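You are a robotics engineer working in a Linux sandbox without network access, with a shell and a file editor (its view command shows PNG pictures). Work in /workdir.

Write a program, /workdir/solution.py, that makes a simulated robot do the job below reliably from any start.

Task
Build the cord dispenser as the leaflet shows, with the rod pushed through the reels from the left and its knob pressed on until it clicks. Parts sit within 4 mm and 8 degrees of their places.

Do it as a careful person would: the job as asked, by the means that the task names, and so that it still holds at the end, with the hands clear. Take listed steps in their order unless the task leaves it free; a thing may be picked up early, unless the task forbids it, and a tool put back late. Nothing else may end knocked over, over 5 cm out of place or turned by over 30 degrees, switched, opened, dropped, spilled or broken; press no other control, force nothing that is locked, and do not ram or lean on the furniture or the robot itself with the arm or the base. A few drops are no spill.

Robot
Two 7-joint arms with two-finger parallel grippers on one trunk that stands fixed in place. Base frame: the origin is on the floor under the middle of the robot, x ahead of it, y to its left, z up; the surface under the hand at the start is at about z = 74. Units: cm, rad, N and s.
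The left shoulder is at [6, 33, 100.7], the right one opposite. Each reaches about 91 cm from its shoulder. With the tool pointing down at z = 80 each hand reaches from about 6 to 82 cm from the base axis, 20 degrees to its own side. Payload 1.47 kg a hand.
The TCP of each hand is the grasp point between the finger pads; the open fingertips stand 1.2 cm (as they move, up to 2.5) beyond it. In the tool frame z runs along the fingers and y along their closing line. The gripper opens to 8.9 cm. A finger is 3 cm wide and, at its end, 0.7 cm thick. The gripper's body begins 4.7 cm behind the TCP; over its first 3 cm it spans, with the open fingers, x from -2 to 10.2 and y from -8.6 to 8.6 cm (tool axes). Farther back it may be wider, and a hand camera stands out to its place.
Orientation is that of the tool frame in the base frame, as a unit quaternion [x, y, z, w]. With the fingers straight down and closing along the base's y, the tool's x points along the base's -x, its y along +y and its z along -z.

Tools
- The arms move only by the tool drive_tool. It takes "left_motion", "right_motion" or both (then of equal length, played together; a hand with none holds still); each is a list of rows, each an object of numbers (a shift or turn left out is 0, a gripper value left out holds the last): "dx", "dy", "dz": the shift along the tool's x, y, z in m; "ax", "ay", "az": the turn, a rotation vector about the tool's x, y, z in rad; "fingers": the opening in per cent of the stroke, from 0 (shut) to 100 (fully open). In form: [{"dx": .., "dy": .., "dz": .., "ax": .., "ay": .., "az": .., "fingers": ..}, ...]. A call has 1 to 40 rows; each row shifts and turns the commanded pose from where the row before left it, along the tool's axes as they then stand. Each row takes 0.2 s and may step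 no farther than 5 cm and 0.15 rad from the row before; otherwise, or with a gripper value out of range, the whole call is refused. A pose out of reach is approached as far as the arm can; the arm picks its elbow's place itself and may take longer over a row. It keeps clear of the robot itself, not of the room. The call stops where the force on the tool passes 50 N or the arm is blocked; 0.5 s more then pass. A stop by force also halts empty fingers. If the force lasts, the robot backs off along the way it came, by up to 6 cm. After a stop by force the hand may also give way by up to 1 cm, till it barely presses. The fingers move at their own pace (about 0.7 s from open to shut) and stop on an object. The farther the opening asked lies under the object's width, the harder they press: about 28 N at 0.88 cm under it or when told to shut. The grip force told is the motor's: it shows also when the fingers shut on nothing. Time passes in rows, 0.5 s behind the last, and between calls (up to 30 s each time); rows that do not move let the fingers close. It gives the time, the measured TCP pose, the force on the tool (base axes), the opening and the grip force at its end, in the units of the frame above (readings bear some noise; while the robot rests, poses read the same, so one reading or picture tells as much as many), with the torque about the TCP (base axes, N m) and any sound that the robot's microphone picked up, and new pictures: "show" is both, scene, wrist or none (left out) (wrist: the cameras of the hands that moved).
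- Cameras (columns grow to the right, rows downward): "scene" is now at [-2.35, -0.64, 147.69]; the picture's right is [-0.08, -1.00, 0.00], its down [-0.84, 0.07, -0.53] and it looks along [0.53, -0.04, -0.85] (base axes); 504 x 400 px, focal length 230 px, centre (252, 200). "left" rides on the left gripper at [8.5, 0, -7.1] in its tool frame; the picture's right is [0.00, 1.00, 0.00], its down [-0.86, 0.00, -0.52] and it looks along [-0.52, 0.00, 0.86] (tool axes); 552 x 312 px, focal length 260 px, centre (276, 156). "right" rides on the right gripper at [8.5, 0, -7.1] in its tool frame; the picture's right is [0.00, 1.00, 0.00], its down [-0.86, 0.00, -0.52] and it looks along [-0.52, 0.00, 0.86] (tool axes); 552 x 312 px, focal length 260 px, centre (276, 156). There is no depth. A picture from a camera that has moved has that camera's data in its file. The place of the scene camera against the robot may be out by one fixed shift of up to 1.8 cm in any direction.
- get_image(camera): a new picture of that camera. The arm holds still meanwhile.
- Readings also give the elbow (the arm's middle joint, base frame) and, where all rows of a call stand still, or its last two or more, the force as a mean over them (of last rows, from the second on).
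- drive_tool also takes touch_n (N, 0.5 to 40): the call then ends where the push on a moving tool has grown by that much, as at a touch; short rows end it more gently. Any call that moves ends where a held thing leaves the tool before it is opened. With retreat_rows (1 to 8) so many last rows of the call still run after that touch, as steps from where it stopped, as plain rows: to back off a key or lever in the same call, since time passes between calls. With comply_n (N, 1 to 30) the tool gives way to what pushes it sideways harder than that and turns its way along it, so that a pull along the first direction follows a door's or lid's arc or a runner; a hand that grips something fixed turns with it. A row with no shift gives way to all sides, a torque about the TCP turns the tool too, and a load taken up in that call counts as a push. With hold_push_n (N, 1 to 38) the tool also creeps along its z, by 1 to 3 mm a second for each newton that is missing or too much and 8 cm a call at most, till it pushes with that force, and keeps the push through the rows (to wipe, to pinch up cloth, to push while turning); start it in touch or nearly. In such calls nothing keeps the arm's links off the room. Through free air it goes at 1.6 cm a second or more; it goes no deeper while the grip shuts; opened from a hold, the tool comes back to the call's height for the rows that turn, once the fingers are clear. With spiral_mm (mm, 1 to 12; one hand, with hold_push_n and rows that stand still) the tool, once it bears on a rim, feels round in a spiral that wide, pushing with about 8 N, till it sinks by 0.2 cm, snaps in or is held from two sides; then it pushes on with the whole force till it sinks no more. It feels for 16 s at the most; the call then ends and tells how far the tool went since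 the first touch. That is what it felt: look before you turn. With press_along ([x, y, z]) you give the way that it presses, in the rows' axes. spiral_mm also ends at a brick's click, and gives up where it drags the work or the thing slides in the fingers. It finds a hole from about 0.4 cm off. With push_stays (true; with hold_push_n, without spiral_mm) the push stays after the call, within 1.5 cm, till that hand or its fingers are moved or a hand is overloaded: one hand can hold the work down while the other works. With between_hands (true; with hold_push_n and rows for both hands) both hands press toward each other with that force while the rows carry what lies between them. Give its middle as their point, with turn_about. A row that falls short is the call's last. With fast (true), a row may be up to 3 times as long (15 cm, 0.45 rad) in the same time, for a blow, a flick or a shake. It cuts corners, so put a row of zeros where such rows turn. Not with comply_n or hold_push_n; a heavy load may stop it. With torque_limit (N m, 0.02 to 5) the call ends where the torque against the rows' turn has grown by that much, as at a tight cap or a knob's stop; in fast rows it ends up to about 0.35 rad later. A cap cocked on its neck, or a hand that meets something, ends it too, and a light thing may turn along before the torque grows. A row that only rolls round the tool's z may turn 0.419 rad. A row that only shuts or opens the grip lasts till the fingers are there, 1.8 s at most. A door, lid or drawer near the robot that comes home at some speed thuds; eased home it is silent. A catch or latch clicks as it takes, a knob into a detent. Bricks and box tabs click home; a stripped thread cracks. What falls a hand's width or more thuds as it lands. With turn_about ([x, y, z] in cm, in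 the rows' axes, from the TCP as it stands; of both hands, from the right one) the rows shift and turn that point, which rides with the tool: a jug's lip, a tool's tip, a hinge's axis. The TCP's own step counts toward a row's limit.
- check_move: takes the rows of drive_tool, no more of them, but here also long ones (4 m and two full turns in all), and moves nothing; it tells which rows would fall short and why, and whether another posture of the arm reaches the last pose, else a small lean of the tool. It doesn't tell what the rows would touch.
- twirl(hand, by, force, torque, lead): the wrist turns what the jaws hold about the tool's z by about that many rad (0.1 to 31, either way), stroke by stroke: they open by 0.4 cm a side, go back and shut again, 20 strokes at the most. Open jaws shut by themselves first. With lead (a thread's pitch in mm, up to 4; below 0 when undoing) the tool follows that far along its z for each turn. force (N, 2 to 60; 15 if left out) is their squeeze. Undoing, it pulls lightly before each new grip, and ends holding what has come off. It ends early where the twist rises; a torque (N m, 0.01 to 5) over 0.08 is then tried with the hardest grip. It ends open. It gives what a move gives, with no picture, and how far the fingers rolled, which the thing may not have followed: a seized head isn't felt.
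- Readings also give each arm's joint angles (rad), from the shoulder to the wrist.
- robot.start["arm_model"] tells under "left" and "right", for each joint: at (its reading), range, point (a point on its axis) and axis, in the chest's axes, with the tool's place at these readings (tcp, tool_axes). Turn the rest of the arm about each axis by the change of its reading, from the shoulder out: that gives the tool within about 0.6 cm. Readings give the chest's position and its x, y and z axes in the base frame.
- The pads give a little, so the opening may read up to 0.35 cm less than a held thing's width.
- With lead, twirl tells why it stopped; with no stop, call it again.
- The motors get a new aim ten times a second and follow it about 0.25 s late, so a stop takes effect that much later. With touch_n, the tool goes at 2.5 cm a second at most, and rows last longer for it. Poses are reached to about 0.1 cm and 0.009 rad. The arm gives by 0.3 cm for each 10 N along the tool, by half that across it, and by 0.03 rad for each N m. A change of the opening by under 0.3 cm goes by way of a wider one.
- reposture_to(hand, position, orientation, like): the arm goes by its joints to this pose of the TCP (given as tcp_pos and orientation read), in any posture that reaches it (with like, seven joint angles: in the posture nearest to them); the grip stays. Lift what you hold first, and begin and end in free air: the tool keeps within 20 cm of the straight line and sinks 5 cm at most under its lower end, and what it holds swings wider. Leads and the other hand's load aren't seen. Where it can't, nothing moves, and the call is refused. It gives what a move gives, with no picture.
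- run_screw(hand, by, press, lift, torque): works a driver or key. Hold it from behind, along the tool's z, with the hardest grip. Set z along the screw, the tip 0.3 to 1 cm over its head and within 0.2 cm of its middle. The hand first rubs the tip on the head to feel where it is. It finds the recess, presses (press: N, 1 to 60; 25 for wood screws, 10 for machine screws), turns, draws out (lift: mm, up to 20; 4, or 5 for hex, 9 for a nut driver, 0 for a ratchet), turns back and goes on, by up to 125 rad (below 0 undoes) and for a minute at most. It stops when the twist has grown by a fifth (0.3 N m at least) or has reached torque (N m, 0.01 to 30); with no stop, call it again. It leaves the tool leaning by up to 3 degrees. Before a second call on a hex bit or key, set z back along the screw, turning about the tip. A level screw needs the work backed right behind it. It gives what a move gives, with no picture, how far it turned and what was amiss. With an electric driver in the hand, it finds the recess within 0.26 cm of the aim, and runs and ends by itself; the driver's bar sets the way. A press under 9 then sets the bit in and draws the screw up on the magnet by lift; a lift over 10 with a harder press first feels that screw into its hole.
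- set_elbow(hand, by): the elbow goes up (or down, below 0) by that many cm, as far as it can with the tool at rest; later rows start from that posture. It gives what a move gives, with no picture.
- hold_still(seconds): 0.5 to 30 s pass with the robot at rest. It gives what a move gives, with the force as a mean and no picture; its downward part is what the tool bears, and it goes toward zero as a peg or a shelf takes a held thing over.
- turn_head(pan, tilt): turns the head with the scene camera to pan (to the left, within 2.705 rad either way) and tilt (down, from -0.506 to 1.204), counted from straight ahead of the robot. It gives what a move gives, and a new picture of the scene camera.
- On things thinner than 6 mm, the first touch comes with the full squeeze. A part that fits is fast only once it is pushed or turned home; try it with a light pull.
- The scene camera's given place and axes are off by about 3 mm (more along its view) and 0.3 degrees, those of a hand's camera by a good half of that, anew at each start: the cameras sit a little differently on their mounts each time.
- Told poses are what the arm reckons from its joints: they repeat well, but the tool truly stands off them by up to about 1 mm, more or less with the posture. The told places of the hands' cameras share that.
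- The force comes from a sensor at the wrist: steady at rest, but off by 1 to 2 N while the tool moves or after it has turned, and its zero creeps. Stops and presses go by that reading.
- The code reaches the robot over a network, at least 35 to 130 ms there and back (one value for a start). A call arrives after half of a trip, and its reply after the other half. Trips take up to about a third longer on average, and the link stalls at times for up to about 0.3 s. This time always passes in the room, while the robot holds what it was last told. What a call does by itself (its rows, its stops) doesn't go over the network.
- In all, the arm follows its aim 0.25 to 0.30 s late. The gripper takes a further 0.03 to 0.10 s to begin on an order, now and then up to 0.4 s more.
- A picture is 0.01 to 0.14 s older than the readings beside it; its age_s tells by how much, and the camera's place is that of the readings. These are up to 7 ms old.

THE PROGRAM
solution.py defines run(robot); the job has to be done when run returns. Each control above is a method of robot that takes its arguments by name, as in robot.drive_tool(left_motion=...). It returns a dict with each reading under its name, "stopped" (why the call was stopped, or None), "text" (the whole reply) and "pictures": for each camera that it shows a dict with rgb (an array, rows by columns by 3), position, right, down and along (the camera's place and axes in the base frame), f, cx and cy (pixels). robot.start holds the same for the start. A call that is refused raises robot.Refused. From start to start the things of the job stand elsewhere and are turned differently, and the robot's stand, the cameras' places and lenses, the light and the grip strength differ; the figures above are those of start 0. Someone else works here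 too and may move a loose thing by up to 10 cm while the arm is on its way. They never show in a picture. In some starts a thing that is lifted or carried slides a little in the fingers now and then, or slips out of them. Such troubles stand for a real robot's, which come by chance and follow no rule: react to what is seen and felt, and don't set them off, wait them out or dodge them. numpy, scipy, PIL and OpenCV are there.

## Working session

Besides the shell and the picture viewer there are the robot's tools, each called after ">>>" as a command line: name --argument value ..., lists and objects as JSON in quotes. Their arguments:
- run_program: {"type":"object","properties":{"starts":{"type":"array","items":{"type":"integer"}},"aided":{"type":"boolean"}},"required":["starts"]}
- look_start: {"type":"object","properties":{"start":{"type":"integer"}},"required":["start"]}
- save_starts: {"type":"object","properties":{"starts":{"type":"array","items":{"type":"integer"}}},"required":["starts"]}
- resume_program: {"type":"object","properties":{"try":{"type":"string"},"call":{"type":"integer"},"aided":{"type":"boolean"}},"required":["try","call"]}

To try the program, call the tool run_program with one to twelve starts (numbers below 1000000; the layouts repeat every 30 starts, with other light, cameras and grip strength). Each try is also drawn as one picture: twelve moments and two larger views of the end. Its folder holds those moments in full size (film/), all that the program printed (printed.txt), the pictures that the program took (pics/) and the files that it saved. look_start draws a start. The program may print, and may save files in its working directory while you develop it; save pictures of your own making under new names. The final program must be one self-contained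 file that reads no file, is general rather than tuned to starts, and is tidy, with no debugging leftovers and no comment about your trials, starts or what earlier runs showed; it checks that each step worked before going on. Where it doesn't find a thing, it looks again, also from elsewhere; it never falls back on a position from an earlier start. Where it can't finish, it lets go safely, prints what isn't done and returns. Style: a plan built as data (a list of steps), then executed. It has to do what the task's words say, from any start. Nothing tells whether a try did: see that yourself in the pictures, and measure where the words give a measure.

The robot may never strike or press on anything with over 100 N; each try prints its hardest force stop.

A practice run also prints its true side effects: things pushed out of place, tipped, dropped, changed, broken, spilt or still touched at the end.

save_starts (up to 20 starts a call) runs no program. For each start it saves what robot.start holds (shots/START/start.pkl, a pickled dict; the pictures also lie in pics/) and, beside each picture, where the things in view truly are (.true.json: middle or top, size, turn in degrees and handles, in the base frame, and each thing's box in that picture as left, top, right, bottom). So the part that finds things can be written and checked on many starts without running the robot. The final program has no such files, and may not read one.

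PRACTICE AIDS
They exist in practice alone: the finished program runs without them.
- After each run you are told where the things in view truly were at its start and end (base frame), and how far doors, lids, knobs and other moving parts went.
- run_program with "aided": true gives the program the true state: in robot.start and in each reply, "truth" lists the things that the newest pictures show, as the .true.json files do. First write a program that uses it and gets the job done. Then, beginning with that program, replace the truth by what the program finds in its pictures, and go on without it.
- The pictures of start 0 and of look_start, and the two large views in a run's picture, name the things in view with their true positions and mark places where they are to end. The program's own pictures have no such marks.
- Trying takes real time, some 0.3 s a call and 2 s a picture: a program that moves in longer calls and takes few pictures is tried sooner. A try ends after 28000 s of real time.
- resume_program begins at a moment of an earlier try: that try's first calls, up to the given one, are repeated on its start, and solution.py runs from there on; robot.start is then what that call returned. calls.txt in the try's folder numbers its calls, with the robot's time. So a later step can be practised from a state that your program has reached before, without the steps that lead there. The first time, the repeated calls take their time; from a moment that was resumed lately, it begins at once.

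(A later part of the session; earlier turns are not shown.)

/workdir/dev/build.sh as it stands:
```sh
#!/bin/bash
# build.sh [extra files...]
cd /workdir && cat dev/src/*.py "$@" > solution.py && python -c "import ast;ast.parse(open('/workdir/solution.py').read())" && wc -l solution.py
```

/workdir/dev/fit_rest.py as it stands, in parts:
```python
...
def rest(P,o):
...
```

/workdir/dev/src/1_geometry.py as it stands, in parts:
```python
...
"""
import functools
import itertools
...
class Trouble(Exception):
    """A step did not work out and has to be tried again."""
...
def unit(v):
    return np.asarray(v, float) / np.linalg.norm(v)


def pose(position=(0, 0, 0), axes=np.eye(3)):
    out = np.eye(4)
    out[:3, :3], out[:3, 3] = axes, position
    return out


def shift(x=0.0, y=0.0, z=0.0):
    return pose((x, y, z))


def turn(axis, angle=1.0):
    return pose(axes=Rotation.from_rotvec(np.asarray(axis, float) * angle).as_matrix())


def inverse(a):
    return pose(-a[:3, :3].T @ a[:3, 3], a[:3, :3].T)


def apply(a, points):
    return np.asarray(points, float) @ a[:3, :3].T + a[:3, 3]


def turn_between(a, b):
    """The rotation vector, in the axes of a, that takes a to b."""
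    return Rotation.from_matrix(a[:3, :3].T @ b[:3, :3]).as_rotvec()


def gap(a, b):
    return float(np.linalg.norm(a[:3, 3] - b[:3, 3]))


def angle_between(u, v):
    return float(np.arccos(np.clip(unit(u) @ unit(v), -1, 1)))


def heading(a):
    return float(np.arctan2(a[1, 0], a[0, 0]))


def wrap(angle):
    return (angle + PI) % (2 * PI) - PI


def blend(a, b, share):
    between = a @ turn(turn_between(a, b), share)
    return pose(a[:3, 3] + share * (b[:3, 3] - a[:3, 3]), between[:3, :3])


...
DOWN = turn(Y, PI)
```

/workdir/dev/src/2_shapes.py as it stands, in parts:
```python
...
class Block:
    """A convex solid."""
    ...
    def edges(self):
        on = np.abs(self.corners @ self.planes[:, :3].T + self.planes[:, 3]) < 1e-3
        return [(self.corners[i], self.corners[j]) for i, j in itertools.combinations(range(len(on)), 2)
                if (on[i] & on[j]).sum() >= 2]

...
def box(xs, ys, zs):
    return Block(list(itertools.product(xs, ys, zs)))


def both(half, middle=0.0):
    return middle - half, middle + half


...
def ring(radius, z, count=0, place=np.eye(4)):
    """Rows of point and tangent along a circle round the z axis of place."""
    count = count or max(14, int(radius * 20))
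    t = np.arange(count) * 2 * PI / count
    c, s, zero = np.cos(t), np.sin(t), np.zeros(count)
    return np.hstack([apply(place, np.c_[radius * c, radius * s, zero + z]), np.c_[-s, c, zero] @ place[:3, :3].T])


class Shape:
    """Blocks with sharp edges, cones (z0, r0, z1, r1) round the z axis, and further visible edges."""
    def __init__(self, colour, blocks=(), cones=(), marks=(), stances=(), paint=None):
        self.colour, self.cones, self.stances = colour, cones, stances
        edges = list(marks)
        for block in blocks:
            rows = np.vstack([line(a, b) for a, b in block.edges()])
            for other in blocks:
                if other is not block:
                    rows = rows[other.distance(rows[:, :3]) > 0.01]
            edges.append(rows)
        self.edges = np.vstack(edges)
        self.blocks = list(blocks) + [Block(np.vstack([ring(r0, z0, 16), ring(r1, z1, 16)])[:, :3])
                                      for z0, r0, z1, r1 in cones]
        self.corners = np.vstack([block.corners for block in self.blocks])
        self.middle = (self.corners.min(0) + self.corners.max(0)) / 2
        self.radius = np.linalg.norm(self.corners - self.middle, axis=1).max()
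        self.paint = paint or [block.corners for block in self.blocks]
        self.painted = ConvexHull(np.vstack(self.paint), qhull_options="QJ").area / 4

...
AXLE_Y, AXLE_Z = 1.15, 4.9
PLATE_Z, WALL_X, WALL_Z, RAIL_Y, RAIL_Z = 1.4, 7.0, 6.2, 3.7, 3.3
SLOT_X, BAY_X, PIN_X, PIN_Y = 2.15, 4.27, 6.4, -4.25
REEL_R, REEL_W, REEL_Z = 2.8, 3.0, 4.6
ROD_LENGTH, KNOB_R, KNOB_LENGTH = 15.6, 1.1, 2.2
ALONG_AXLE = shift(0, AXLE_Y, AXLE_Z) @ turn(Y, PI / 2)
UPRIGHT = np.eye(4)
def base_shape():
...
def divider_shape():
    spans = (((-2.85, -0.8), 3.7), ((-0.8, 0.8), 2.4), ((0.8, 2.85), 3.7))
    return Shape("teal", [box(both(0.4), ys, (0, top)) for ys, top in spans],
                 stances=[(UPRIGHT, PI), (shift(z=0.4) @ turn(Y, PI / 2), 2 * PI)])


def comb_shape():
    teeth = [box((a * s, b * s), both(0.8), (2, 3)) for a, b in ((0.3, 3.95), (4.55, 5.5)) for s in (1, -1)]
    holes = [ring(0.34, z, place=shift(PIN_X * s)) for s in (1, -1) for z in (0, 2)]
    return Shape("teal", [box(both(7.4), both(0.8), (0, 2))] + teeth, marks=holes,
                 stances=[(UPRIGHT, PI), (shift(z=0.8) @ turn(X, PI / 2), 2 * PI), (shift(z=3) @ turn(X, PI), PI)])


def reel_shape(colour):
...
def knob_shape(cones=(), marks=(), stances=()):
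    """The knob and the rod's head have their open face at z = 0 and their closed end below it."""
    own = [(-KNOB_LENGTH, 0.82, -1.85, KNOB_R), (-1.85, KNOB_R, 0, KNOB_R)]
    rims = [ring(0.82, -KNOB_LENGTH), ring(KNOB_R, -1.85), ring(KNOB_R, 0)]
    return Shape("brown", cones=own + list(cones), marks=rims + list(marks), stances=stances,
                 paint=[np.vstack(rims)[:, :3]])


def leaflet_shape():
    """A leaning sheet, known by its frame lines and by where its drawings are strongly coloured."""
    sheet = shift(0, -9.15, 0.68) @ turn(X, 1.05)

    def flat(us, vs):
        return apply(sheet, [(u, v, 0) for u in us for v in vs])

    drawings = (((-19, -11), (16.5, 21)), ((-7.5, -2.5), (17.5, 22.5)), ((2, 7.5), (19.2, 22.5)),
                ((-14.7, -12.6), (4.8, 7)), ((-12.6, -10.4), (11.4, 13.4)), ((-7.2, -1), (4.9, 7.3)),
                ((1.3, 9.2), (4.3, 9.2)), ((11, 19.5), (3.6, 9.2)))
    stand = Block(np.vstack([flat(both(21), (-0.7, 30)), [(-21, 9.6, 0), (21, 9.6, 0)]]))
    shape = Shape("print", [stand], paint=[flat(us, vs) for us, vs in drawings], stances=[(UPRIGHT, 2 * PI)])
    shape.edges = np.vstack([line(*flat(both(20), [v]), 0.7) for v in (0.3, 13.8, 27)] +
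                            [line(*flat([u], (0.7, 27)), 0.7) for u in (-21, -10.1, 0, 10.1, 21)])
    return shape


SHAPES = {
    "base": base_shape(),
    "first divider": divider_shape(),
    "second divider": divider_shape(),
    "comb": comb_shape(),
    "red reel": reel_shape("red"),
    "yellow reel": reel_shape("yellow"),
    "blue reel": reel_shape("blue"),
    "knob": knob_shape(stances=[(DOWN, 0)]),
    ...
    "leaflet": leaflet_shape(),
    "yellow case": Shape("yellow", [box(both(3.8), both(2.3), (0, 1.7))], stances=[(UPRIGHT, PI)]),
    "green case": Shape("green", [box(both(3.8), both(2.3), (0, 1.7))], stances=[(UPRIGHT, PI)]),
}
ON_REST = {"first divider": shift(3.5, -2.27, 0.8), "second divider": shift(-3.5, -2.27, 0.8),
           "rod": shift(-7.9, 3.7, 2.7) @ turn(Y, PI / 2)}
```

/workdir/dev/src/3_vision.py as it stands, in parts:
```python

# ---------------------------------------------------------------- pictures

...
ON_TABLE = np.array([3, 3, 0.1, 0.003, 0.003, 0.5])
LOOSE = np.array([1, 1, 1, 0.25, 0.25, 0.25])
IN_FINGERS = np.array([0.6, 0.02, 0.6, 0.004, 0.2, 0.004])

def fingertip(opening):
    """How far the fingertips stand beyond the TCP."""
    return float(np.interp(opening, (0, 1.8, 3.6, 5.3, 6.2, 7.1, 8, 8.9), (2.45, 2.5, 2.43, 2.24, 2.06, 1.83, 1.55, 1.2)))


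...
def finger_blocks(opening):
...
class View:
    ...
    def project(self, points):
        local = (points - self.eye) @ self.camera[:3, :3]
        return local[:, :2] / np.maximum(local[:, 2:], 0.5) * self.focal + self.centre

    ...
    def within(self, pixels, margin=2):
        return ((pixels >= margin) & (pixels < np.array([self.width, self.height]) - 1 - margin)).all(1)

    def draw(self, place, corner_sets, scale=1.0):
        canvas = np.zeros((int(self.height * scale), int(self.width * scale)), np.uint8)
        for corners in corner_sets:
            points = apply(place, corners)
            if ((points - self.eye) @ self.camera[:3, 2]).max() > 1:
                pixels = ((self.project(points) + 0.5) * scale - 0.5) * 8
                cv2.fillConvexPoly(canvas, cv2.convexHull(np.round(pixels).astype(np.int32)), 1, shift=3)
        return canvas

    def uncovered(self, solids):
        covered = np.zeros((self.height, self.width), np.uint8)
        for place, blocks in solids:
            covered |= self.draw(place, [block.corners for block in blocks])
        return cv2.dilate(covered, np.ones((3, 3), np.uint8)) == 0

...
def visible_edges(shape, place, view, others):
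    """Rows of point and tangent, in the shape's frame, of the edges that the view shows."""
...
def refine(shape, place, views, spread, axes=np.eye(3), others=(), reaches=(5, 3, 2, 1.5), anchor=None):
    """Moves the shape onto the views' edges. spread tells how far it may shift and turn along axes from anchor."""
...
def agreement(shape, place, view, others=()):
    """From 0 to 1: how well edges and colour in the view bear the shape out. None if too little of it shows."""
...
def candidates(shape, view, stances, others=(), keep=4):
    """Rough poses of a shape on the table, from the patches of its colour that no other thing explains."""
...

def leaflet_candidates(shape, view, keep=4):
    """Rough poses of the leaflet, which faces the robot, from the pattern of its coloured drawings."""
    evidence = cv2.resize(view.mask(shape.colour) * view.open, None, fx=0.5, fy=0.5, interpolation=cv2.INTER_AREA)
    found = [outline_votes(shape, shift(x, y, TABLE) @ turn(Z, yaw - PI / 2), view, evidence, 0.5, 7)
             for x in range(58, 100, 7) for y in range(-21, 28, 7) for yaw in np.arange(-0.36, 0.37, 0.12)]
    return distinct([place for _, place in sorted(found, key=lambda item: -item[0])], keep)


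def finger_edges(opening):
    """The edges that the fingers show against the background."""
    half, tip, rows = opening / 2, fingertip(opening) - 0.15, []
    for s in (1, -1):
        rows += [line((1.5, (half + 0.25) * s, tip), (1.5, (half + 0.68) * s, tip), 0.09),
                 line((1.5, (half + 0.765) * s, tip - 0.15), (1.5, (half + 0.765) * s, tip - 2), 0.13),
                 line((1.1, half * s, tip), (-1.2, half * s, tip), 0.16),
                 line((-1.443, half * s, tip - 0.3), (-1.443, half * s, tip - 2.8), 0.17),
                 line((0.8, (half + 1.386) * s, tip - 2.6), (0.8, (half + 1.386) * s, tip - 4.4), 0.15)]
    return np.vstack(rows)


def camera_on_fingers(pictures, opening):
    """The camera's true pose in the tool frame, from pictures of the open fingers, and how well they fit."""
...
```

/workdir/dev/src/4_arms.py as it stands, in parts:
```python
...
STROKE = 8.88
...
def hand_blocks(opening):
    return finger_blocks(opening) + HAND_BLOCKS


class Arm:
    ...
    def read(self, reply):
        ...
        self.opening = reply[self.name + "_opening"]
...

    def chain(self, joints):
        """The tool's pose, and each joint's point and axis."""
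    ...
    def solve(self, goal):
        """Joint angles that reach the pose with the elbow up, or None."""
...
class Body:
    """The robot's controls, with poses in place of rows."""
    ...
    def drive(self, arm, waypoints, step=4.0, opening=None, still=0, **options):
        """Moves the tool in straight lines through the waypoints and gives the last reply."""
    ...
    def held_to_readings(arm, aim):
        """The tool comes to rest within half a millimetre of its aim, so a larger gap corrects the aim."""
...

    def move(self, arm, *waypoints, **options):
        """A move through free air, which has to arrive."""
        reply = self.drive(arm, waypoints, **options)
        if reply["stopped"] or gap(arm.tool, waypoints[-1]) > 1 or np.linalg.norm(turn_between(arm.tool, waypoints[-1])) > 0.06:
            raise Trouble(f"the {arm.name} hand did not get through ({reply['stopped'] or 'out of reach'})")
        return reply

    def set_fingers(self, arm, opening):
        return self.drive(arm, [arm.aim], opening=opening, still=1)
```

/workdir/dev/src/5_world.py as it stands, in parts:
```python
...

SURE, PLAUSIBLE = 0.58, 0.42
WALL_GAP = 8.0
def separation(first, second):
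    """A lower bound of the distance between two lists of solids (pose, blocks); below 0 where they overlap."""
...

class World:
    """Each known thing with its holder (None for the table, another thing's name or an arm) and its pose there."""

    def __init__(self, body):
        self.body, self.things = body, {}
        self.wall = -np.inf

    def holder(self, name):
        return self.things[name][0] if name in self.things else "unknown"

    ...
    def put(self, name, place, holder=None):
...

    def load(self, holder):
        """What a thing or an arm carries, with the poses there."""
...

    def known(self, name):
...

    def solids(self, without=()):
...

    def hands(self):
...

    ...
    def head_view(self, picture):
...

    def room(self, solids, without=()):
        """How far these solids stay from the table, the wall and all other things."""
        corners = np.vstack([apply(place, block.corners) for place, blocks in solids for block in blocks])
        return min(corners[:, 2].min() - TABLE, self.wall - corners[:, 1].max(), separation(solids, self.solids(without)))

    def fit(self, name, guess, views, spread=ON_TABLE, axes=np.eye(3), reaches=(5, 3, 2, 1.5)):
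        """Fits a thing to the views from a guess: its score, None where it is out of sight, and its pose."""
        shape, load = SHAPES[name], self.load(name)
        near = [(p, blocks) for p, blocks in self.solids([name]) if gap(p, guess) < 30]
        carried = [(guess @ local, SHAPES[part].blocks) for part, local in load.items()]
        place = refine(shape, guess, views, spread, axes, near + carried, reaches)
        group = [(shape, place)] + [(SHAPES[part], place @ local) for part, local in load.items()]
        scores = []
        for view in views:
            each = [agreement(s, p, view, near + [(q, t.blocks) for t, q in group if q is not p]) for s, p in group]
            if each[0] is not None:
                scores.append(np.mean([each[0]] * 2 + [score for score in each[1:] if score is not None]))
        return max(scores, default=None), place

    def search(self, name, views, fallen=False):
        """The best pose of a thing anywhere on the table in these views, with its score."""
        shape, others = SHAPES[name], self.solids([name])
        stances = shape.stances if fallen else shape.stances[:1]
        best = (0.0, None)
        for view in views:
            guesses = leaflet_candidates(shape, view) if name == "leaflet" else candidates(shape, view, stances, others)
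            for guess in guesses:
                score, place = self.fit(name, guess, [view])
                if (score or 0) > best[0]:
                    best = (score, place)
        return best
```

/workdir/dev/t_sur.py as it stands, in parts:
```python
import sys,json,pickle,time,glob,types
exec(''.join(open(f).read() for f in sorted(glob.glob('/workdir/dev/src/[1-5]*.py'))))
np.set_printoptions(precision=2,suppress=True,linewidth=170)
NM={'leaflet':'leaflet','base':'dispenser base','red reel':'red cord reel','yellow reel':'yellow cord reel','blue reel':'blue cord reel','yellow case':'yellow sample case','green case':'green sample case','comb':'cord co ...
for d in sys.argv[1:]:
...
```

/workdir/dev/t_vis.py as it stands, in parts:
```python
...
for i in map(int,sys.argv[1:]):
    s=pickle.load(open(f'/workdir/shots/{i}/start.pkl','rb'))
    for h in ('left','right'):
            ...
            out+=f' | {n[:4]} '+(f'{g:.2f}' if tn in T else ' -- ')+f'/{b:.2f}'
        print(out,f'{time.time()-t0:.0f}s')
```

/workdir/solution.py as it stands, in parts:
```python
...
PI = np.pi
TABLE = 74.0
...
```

View /tmp/m.png

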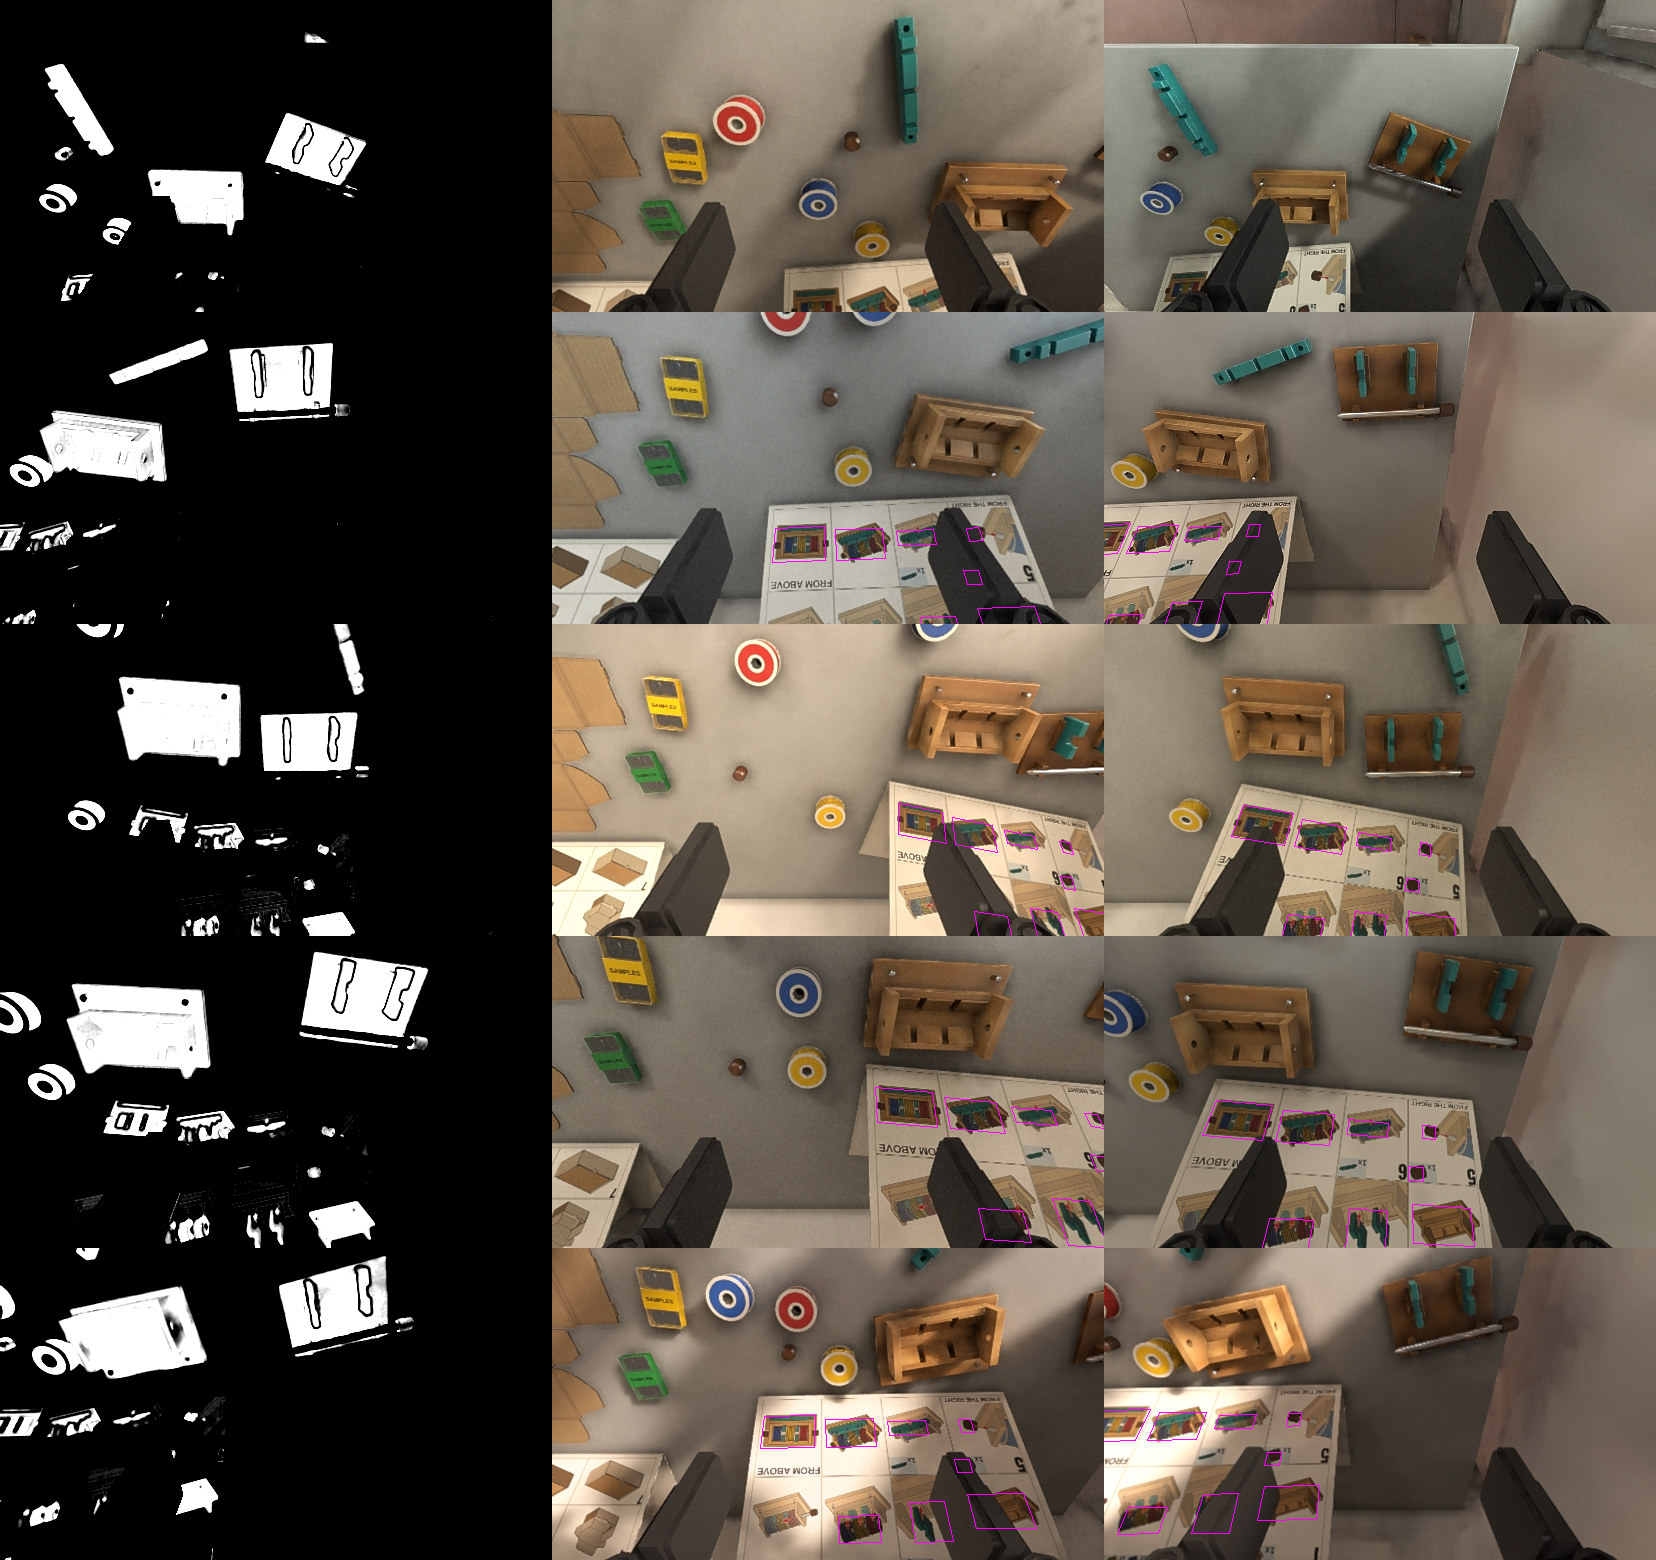

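```bash
cd /workdir && python - <<'EOF'
p='/workdir/dev/src/2_shapes.py'; s=open(p).read()
old=s[s.index("def leaflet_shape"):s.index("SHAPES = {")]
new='''def leaflet_print():
    """Points on the leaflet's leaning sheet, and for each whether a strongly coloured drawing covers it."""
    drawings = (((-19, -11), (16.5, 21)), ((-7.5, -2.5), (17.5, 22.5)), ((2, 7.5), (19.2, 22.5)),
                ((-14.7, -12.6), (4.8, 7)), ((-12.6, -10.4), (11.4, 13.4)), ((-7.2, -1), (4.9, 7.3)),
                ((1.3, 9.2), (4.3, 9.2)), ((11, 19.5), (3.6, 9.2)))
    grid = list(itertools.product(np.arange(-22, 23, 1.7), np.arange(0.5, 24, 1.7)))
    drawn = [any(a < u < b and c < v < d for (a, b), (c, d) in drawings) for u, v in grid]
    return apply(shift(0, -9.15, 0.68) @ turn(X, 1.05), [(u, v, 0) for u, v in grid]), np.array(drawn)


def leaflet_shape():
    section = ((-10.3, 0), (-10.3, 1), (4.8, 27.5), (6.5, 27.5), (10, 0))
    return Shape("print", [Block([(x, y, z) for x in both(22) for y, z in section])])


'''
s=s.replace(old,new).replace('ConvexHull(np.vstack(self.paint), qhull_options="QJ")','ConvexHull(np.vstack(self.paint))'); open(p,'w').write(s)
p='/workdir/dev/src/3_vision.py'; s=open(p).read()
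old=s[s.index("def leaflet_candidates"):s.index("def finger_edges")]
new='''def find_leaflet(views, others):
    """The pose, facing the robot, at which the leaflet's drawings best explain the leftover colour, or None."""
    points, drawn = leaflet_print()
    masks = [cv2.GaussianBlur(view.mask("print"), (0, 0), 1.5) * view.uncovered(others) for view in views]

    def best_of(xs, ys, yaws):
        spots, found = np.array([(x, y, TABLE) for x in xs for y in ys]), []
        for yaw in yaws:
            placed, votes = (spots[:, None] + apply(turn(Z, yaw), points)).reshape(-1, 3), 0
            for view, mask in zip(views, masks):
                pixels = view.project(placed).astype(np.float32).reshape(len(spots), -1, 2)
                seen, coloured = (cv2.remap(np.float32(image), pixels, None, cv2.INTER_NEAREST)
                                  for image in (view.open, mask * view.open))
                votes = votes + np.where(drawn, coloured - 0.2 * seen, -0.4 * coloured).sum(1)
            found.append((votes.max(), *spots[votes.argmax(), :2], yaw))
        return max(found)

    _, x, y, yaw = best_of(np.arange(56, 100, 2), np.arange(-26, 28, 2), np.arange(-0.4, 0.41, 0.1) - PI / 2)
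    nearby = np.linspace(-1, 1, 7)
    votes, x, y, yaw = best_of(x + 1.5 * nearby, y + 1.5 * nearby, yaw + 0.08 * nearby)
    return (shift(x, y, TABLE) @ turn(Z, yaw) if votes > 8 else None), votes


'''
s=s.replace(old,new); open(p,'w').write(s)
p='/workdir/dev/src/5_world.py'; s=open(p).read()
s=s.replace('''            guesses = leaflet_candidates(shape, view) if name == "leaflet" else candidates(shape, view, stances, others)
            for guess in guesses:
''','''            for guess in candidates(shape, view, stances, others):
''')
open(p,'w').write(s)
EOF
cat > dev/t_leaf.py <<'EOF'
import sys,json,pickle,time,glob,types
exec(''.join(open(f).read() for f in sorted(glob.glob('/workdir/dev/src/[1-5]*.py'))))
NM={'base':'dispenser base','red reel':'red cord reel','yellow reel':'yellow cord reel','blue reel':'blue cord reel','yellow case':'yellow sample case','green case':'green sample case','comb':'cord comb','rest':'parts rest','knob':'rod knob'}
for i in map(int,sys.argv[1:]):
    s=pickle.load(open(f'/workdir/shots/{i}/start.pkl','rb'))
    T={t['name']:t for f in glob.glob(f'/workdir/shots/{i}/pics/*.true.json') for t in json.load(open(f))['things']}
    b=Body(types.SimpleNamespace(start=s)); w=World(b)
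    for n,tn in NM.items():
        if tn in T: w.put(n,shift(*T[tn]['centre'][:2],74)@turn(Z,np.radians(T[tn]['yaw']))@SHAPES[n].stances[0][0])
    V=[w.view(a,s['pictures'][a.name]) for a in b.arms]+[w.head_view(s['pictures']['scene'])]
    out=f'{i}'
    for vs in (V[:2],V):
        t=time.time(); p,v=find_leaflet(vs,w.solids())
        out+=f' | votes {v:5.1f} '+('none' if p is None else f"{p[:2,3].round(1)} {np.degrees(heading(p)):.0f}")
    print(out,'| true',T['leaflet']['centre'][:2] if 'leaflet' in T else '',T.get('leaflet',{}).get('yaw'),f'{time.time()-t:.1f}s')
EOF
export OMP_NUM_THREADS=1 OPENBLAS_NUM_THREADS=1; python dev/t_leaf.py $(seq 0 29)
```

```text
0 | votes  20.0 [78.5  3. ] -82 | votes  25.9 [78.  3.] -80 | true [78.2, 2.7] -84.0 0.3s
1 | votes  16.4 [82.5  2.5] -87 | votes  21.3 [83.   2.5] -88 | true  None 0.3s
2 | votes  14.9 [85.   7.5] -95 | votes  13.1 [84.5  8.5] -85 | true  None 0.2s
3 | votes  17.3 [75.5  7.5] -89 | votes  19.1 [75.5  7.5] -89 | true [75.9, 6.9] -87.0 0.3s
4 | votes  40.0 [68.5 -1.5] -101 | votes  48.9 [68.5 -1.5] -100 | true [69.1, -1.6] -99.0 0.3s
5 | votes  20.4 [77.  -3.5] -93 | votes  22.5 [75. -3.] -86 | true [76.8, -3.6] -89.0 0.2s
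6 | votes  25.1 [71.  16.5] -87 | votes  24.6 [71. 17.] -87 | true [70.6, 16.3] -90.0 0.2s
7 | votes  19.8 [79.5 -9.5] -73 | votes  20.1 [79.5 -9.5] -73 | true [79.5, -9.4] -76.0 0.3s
8 | votes  13.1 [92.  -8.5] -82 | votes  15.3 [92.  -8.5] -79 | true  None 0.3s
9 | votes  21.8 [80.5  3. ] -100 | votes  20.9 [80.5  3. ] -100 | true [81.1, 2.9] -98.0 0.2s
10 | votes  23.7 [72.5  0.5] -100 | votes  27.5 [72.   0.5] -98 | true [72.4, 0.5] -98.0 0.3s
11 | votes  17.3 [79.5  4. ] -80 | votes  18.0 [81.  5.] -77 | true [80.2, 4.2] -79.0 0.3s
12 | votes  37.2 [69. -2.] -86 | votes  34.0 [69. -2.] -86 | true [69.5, -2.0] -84.0 0.3s
13 | votes  15.1 [80.5 -1. ] -95 | votes  13.0 [81.5 -0.5] -90 | true  None 0.3s
14 | votes  28.0 [70.5 -3. ] -84 | votes  31.5 [71. -3.] -80 | true [71.0, -3.3] -82.0 0.3s
15 | votes  12.6 [83.   7.5] -100 | votes  17.0 [82.  7.] -104 | true  None 0.3s
16 | votes  29.3 [ 65. -10.] -87 | votes  38.8 [ 65. -10.] -87 | true [65.1, -10.1] -89.0 0.3s
17 | votes  21.0 [73.  0.] -89 | votes  26.4 [73.5 -0.5] -92 | true [74.6, -0.7] -92.0 0.3s
18 | votes  25.4 [76.  6.] -94 | votes  36.3 [77.   5.5] -97 | true [77.6, 4.7] -98.0 0.3s
19 | votes  29.5 [ 69.  -10.5] -92 | votes  35.5 [ 69.  -10.5] -92 | true [69.8, -11.0] -92.0 0.3s
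20 | votes  17.7 [74.5 -2. ] -92 | votes  19.9 [74.5 -2. ] -92 | true [74.3, -2.2] -87.0 0.3s
21 | votes  16.9 [ 90.5 -13. ] -103 | votes  19.0 [ 90.  -12.5] -100 | true  None 0.3s
22 | votes  27.8 [72.5 11.5] -104 | votes  24.6 [72.5 11.5] -104 | true [72.9, 11.6] -103.0 0.3s
23 | votes  25.1 [70.  2.] -88 | votes  26.2 [70.  2.] -88 | true [70.9, 1.8] -89.0 0.3s
24 | votes  16.4 [83. 10.] -83 | votes  22.7 [82.5 10.5] -80 | true  None 0.3s
25 | votes  18.9 [81.  -2.5] -95 | votes  25.2 [81.  -2.5] -95 | true  None 0.3s
26 | votes  24.6 [71. -3.] -99 | votes  27.4 [71. -3.] -99 | true [71.8, -2.7] -98.0 0.3s
27 | votes  37.8 [64.  13.5] -97 | votes  38.1 [64.5 13.5] -97 | true [64.6, 13.3] -96.0 0.3s
28 | votes  29.8 [72.5 -3. ] -79 | votes  30.9 [72.  -2.5] -75 | true [73.2, -2.9] -76.0 0.2s
29 | votes  32.3 [72.5  5. ] -97 | votes  40.1 [72.5  5. ] -97 | true [73.1, 4.5] -98.0 0.2s
```

```bash
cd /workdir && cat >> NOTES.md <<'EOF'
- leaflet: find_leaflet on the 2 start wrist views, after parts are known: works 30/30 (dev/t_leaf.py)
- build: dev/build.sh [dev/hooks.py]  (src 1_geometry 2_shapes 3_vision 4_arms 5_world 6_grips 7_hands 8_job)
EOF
python - <<'EOF'
p='/workdir/dev/src/3_vision.py'; s=open(p).read()
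s=s.replace("return (shift(x, y, TABLE) @ turn(Z, yaw) if votes > 8 else None), votes","return shift(x, y, TABLE) @ turn(Z, yaw) if votes > 7 else None")
s=s.replace("IN_FINGERS = np.array([0.6, 0.02, 0.6, 0.004, 0.2, 0.004])","IN_FINGERS = np.array([0.6, 0.03, 0.6, 0.012, 0.2, 0.012])")
s=s.replace('''    def draw(self, place''','''    def shows(self, shape, place):
        """The share of a shape that lies in the picture and clear of the hands."""
        points = apply(place, shape.edges[:, :3])
        pixels = self.project(points)
        columns, rows = pixels[self.within(pixels) & ((points - self.eye) @ self.camera[:3, 2] > 2)].astype(int).T
        return self.open[rows, columns].sum() / len(points)

    def draw(self, place''')
open(p,'w').write(s)
p='/workdir/dev/src/5_world.py'; s=open(p).read()
s=s[:s.index("    def fit(self")]+'''    def fit(self, name, guess, view, spread=ON_TABLE, axes=np.eye(3), reaches=(5, 3, 2, 1.5)):
        """Fits a thing to the view from a guess: its score, None where it is out of sight, and its pose."""
        shape, load = SHAPES[name], self.load(name)
        near = [(p, blocks) for p, blocks in self.solids([name]) if gap(p, guess) < 30]
        carried = [(guess @ local, SHAPES[part].blocks) for part, local in load.items()]
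        place = refine(shape, guess, [view], spread, axes, near + carried, reaches)
        group = [(shape, place)] + [(SHAPES[part], place @ local) for part, local in load.items()]
        own, *others = [agreement(s, p, view, near + [(q, t.blocks) for t, q in group if q is not p]) for s, p in group]
        others = [score for score in others if score is not None]
        return (own if own is None or not others else max(own, (own + np.mean(others)) / 2)), place

    def search(self, name, view, fallen=False):
        """The best pose of a thing anywhere on the table in this view, with its score."""
        shape, best = SHAPES[name], (0.0, None)
        for guess in candidates(shape, view, shape.stances if fallen else shape.stances[:1], self.solids([name])):
            score, place = self.fit(name, guess, view)
            if (score or 0) > best[0] and view.shows(shape, place) > 0.6:
                best = (score, place)
        return best

    def follow(self, name, view, least=0.6):
        """Confirms a thing of the table at its place, or finds it elsewhere, or forgets it. True if it was seen."""
        score, place = None, None
        if self.known(name) and view.shows(SHAPES[name], self.place(name)) > least:
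            score, place = self.fit(name, self.place(name), view)
        if (score or 0) < SURE:
            found, elsewhere = self.search(name, view, name in self.fallen)
            if found > max(SURE, (score or 0) + 0.05):
                score, place = found, elsewhere
        if score is not None and score > PLAUSIBLE:
            self.put(name, place)
            return True
        if score is not None and score < GONE:
            del self.things[name]
        return False

    def observe(self, view):
        """Follows all that stands on the table and gives the names of what was seen."""
        seen = [name for name in SHAPES if name != "leaflet" and self.holder(name) in (None, "unknown")
                and self.follow(name, view)]
        for name in seen:
            self.wall = max(self.wall, apply(self.place(name), SHAPES[name].corners)[:, 1].max() + WALL_GAP)
        return seen
'''
s=s.replace("SURE, PLAUSIBLE = 0.58, 0.42","SURE, PLAUSIBLE, GONE = 0.58, 0.45, 0.3")
s=s.replace('''        self.body, self.things = body, {}
        self.wall = -np.inf
''','''        self.body, self.things = body, {name: ("rest", local) for name, local in ON_REST.items()}
        self.wall, self.fallen = max(arm.tool[1, 3] for arm in body.arms) + 14, set()
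''')
open(p,'w').write(s)
p='/workdir/dev/src/2_shapes.py'; s=open(p).read()
a=s.index("SHAPES = {"); b=s.index("ON_REST =")
s=s[:a]+'''SHAPES = {
    "base": base_shape(),
    "red reel": reel_shape("red"),
    "yellow reel": reel_shape("yellow"),
    "blue reel": reel_shape("blue"),
    "yellow case": Shape("yellow", [box(both(3.8), both(2.3), (0, 1.7))], stances=[(UPRIGHT, PI)]),
    "green case": Shape("green", [box(both(3.8), both(2.3), (0, 1.7))], stances=[(UPRIGHT, PI)]),
    "comb": comb_shape(),
    "rest": Shape("brown", [box(both(7.5), both(5.5), (0, 0.8))], stances=[(UPRIGHT, 2 * PI)]),
    "first divider": divider_shape(),
    "second divider": divider_shape(),
    "rod": knob_shape([(0, 0.49, ROD_LENGTH - 0.7, 0.49), (ROD_LENGTH - 0.7, 0.49, ROD_LENGTH, 0.18)],
                      [ring(0.18, ROD_LENGTH, 8)], [(shift(z=KNOB_R) @ turn(Y, PI / 2 + 0.04), 2 * PI)]),
    "knob": knob_shape(stances=[(DOWN, 0)]),
    "leaflet": leaflet_shape(),
}
'''+s[b:]
open(p,'w').write(s)
EOF
cat > dev/src/6_grips.py <<'EOF'


# ---------------------------------------------------------------- grips and seats

Grip = collections.namedtuple("Grip", "tool width")
Part = collections.namedtuple("Part", "seat likenesses grips helps")


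def grips(tips, approach, closing, width, senses=(1, -1)):
    """Tool poses in a part's frame, with the middle of the fingertips at tips."""
    z = unit(approach)
    origin = np.asarray(tips) - z * fingertip(width)
    return [Grip(pose(origin, np.column_stack([np.cross(s * closing, z), s * closing, z])), width) for s in senses]


HALF_TURNS = [UPRIGHT, turn(Z, PI)]
SPINS = [turn(Z, angle) for angle in np.arange(24) * PI / 12]


def divider_part(x):
    helps = [grip for s in (1, -1) for grip in grips((0.22 * s, 0, 1.85), s * X, Z, 3.7)]
    return Part(shift(x, AXLE_Y, PLATE_Z), HALF_TURNS, grips((0, 0, 2.2), -Z, Y, 5.7), helps)


def reel_part(x):
    helps = [grip for s in (1, -1) for grip in grips((0, 0, 1.25 * s), s * Z, X, 2 * REEL_R)]
    return Part(shift(x, AXLE_Y, REEL_Z) @ turn(Y, PI / 2), SPINS + [spin @ DOWN for spin in SPINS],
                grips((0.8, 0, 0), X, Y, 2 * REEL_R), helps)


# Each part's seat in the base, the turns that leave it alike, the grips that fit it
# and the grips with which the other hand can pass it on.
PARTS = {
    "base": Part(UPRIGHT, [UPRIGHT], grips((0, AXLE_Y, 1.8), -Z, Y, 2 * RAIL_Y), []),
    "first divider": divider_part(SLOT_X),
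    "second divider": divider_part(-SLOT_X),
    "red reel": reel_part(-BAY_X),
    "yellow reel": reel_part(0),
    "blue reel": reel_part(BAY_X),
    "rod": Part(shift(-WALL_X) @ ALONG_AXLE, [UPRIGHT], grips((1, 0, 6), X + 0.36 * Z, Y, 1.0, [1]), []),
    "knob": Part(shift(WALL_X) @ ALONG_AXLE @ DOWN, SPINS,
                 grips((-0.8, 0, -0.88), Z - 0.47 * X, Y, 2 * KNOB_R, [1]), []),
    "comb": Part(shift(0, PIN_Y, PLATE_Z), HALF_TURNS, grips((0, 0, 2.0), -Z, Y, 1.6),
                 [grip for s in (1, -1) for x in (4.2, -4.2) for grip in grips((x, 0.6 * s, 1.5), s * Y, Z, 3.0)]),
}
EOF
sed -i 's/^import functools/import collections\nimport functools/' dev/src/1_geometry.py
cat > dev/src/7_hands.py <<'EOF'


# ---------------------------------------------------------------- looking, picking and passing

Way = collections.namedtuple("Way", "likeness picker pick fitter grip")

CRUISE = TABLE + 9.5
HOVER = 8.0


def wide(grip):
    return min(grip.width + 2.2, STROKE)


class Hands:
    """Gets parts from the table into the right grip."""

    def __init__(self, robot):
        self.body = Body(robot)
        self.world = World(self.body)
        self.grip = {}

    def loaded(self, arm, tool, opening=None):
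        """The solids of a hand at this pose, with what it carries."""
        solids = [(tool, hand_blocks(round(opening or arm.opening, 1)))]
        for name, local in self.world.load(arm).items():
            solids.append((tool @ local, SHAPES[name].blocks))
        return solids

    def route(self, arm, goal, joints, opening):
        """Waypoints to the goal that pass over everything, the wrist turning the way that its joints allow."""
        held = list(self.world.load(arm))
        other = self.body.other(arm)
        count = int(max(gap(arm.aim, goal) / 7, np.abs(joints - arm.joints).max() / 0.3)) + 1
        shares = np.arange(count + 1) / count
        plain = [pose(blend(arm.aim, goal, s)[:3, 3], arm.chain(arm.joints + s * (joints - arm.joints))[0][:3, :3])
                 for s in shares]
        plain[0], plain[-1] = arm.aim, goal
        routes = []
        for retreat in (0, 5, 10, 16):
            tools, rooms = [], [2.0]
            for share, tool in zip(shares, plain):
                inward = unit((36 - tool[0, 3], 6 * arm.side - tool[1, 3], 0.1))
                tool = pose(inward * retreat * min(1, 2 * np.sin(PI * share))) @ tool
                tool = shift(z=max(0, CRUISE - lowest(self.loaded(arm, tool, opening)))) @ tool
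                tools.append(tool)
                if 0 < share < 1:
                    solids = self.loaded(arm, tool, opening)
                    rooms += [self.world.room(solids, held), separation(solids, self.loaded(other, other.tool)) - 1]
            routes.append((min(rooms), tools))
            if min(rooms) > 1.5:
                break
        return max(routes, key=lambda route: route[0])[1]

    def travel(self, arm, goal, opening=None, **options):
        """Goes to a pose in free air and arrives with the elbow up."""
        joints = arm.solve(goal)
        if joints is None:
            raise Trouble(f"a pose is out of the {arm.name} hand's reach")
        if gap(arm.aim, goal) > 3 or np.abs(joints - arm.joints).max() > 0.5:
            route = self.route(arm, goal, joints, opening)
            self.body.drive(arm, route, opening=opening)
            above = arm.solve(route[-1])
            if above is not None and (np.abs(above - arm.joints).max() > 0.45 or gap(arm.tool, route[-1]) > 1):
                self.body.reposture(arm, route[-1], above)
        return self.body.move(arm, goal, opening=opening, still=1, **options)

    def park(self, arm):
        goal = shift(36, 21 if arm.side > 0 else -30, TABLE + 24) @ turn(Z, -arm.side * PI / 2) @ DOWN
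        if gap(arm.tool, goal) > 2 and not self.world.load(arm):
            self.travel(arm, goal, STROKE)

    def look(self, arm, reply=None):
        """The view of a hand's camera, from the reply of a move or from a new picture."""
        reply = reply or self.body.call("get_image", camera=arm.name)
        return self.world.view(arm, reply["pictures"][arm.name])

    def overview(self, arm, x, y):
        """Looks straight down on the table round this point."""
        tool = shift(x + 3.6, y, TABLE + 27) @ DOWN @ turn(Y, 0.54)
        if arm.solve(tool) is None:
            tool = shift(x - 3.6, y, TABLE + 27) @ turn(Z, PI) @ DOWN @ turn(Y, 0.54)
        return self.travel(arm, tool, STROKE, show="wrist")

    def survey(self):
        """Calibrates the hand cameras and finds everything on the table."""
        start, views = self.body.robot.start, []
        for arm in self.body.arms:
            arm.mount = camera_on_fingers([start["pictures"][arm.name]], arm.opening)[0]
            views.append(self.look(arm, start))
        for view in views:
            self.world.observe(view)
        leaflet = find_leaflet(views, self.world.solids())
        if leaflet is not None:
            self.world.put("leaflet", leaflet)
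        middle = self.world.place("base")[0, 3] - 5 if self.world.known("base") else 44
        for arm in self.body.arms:
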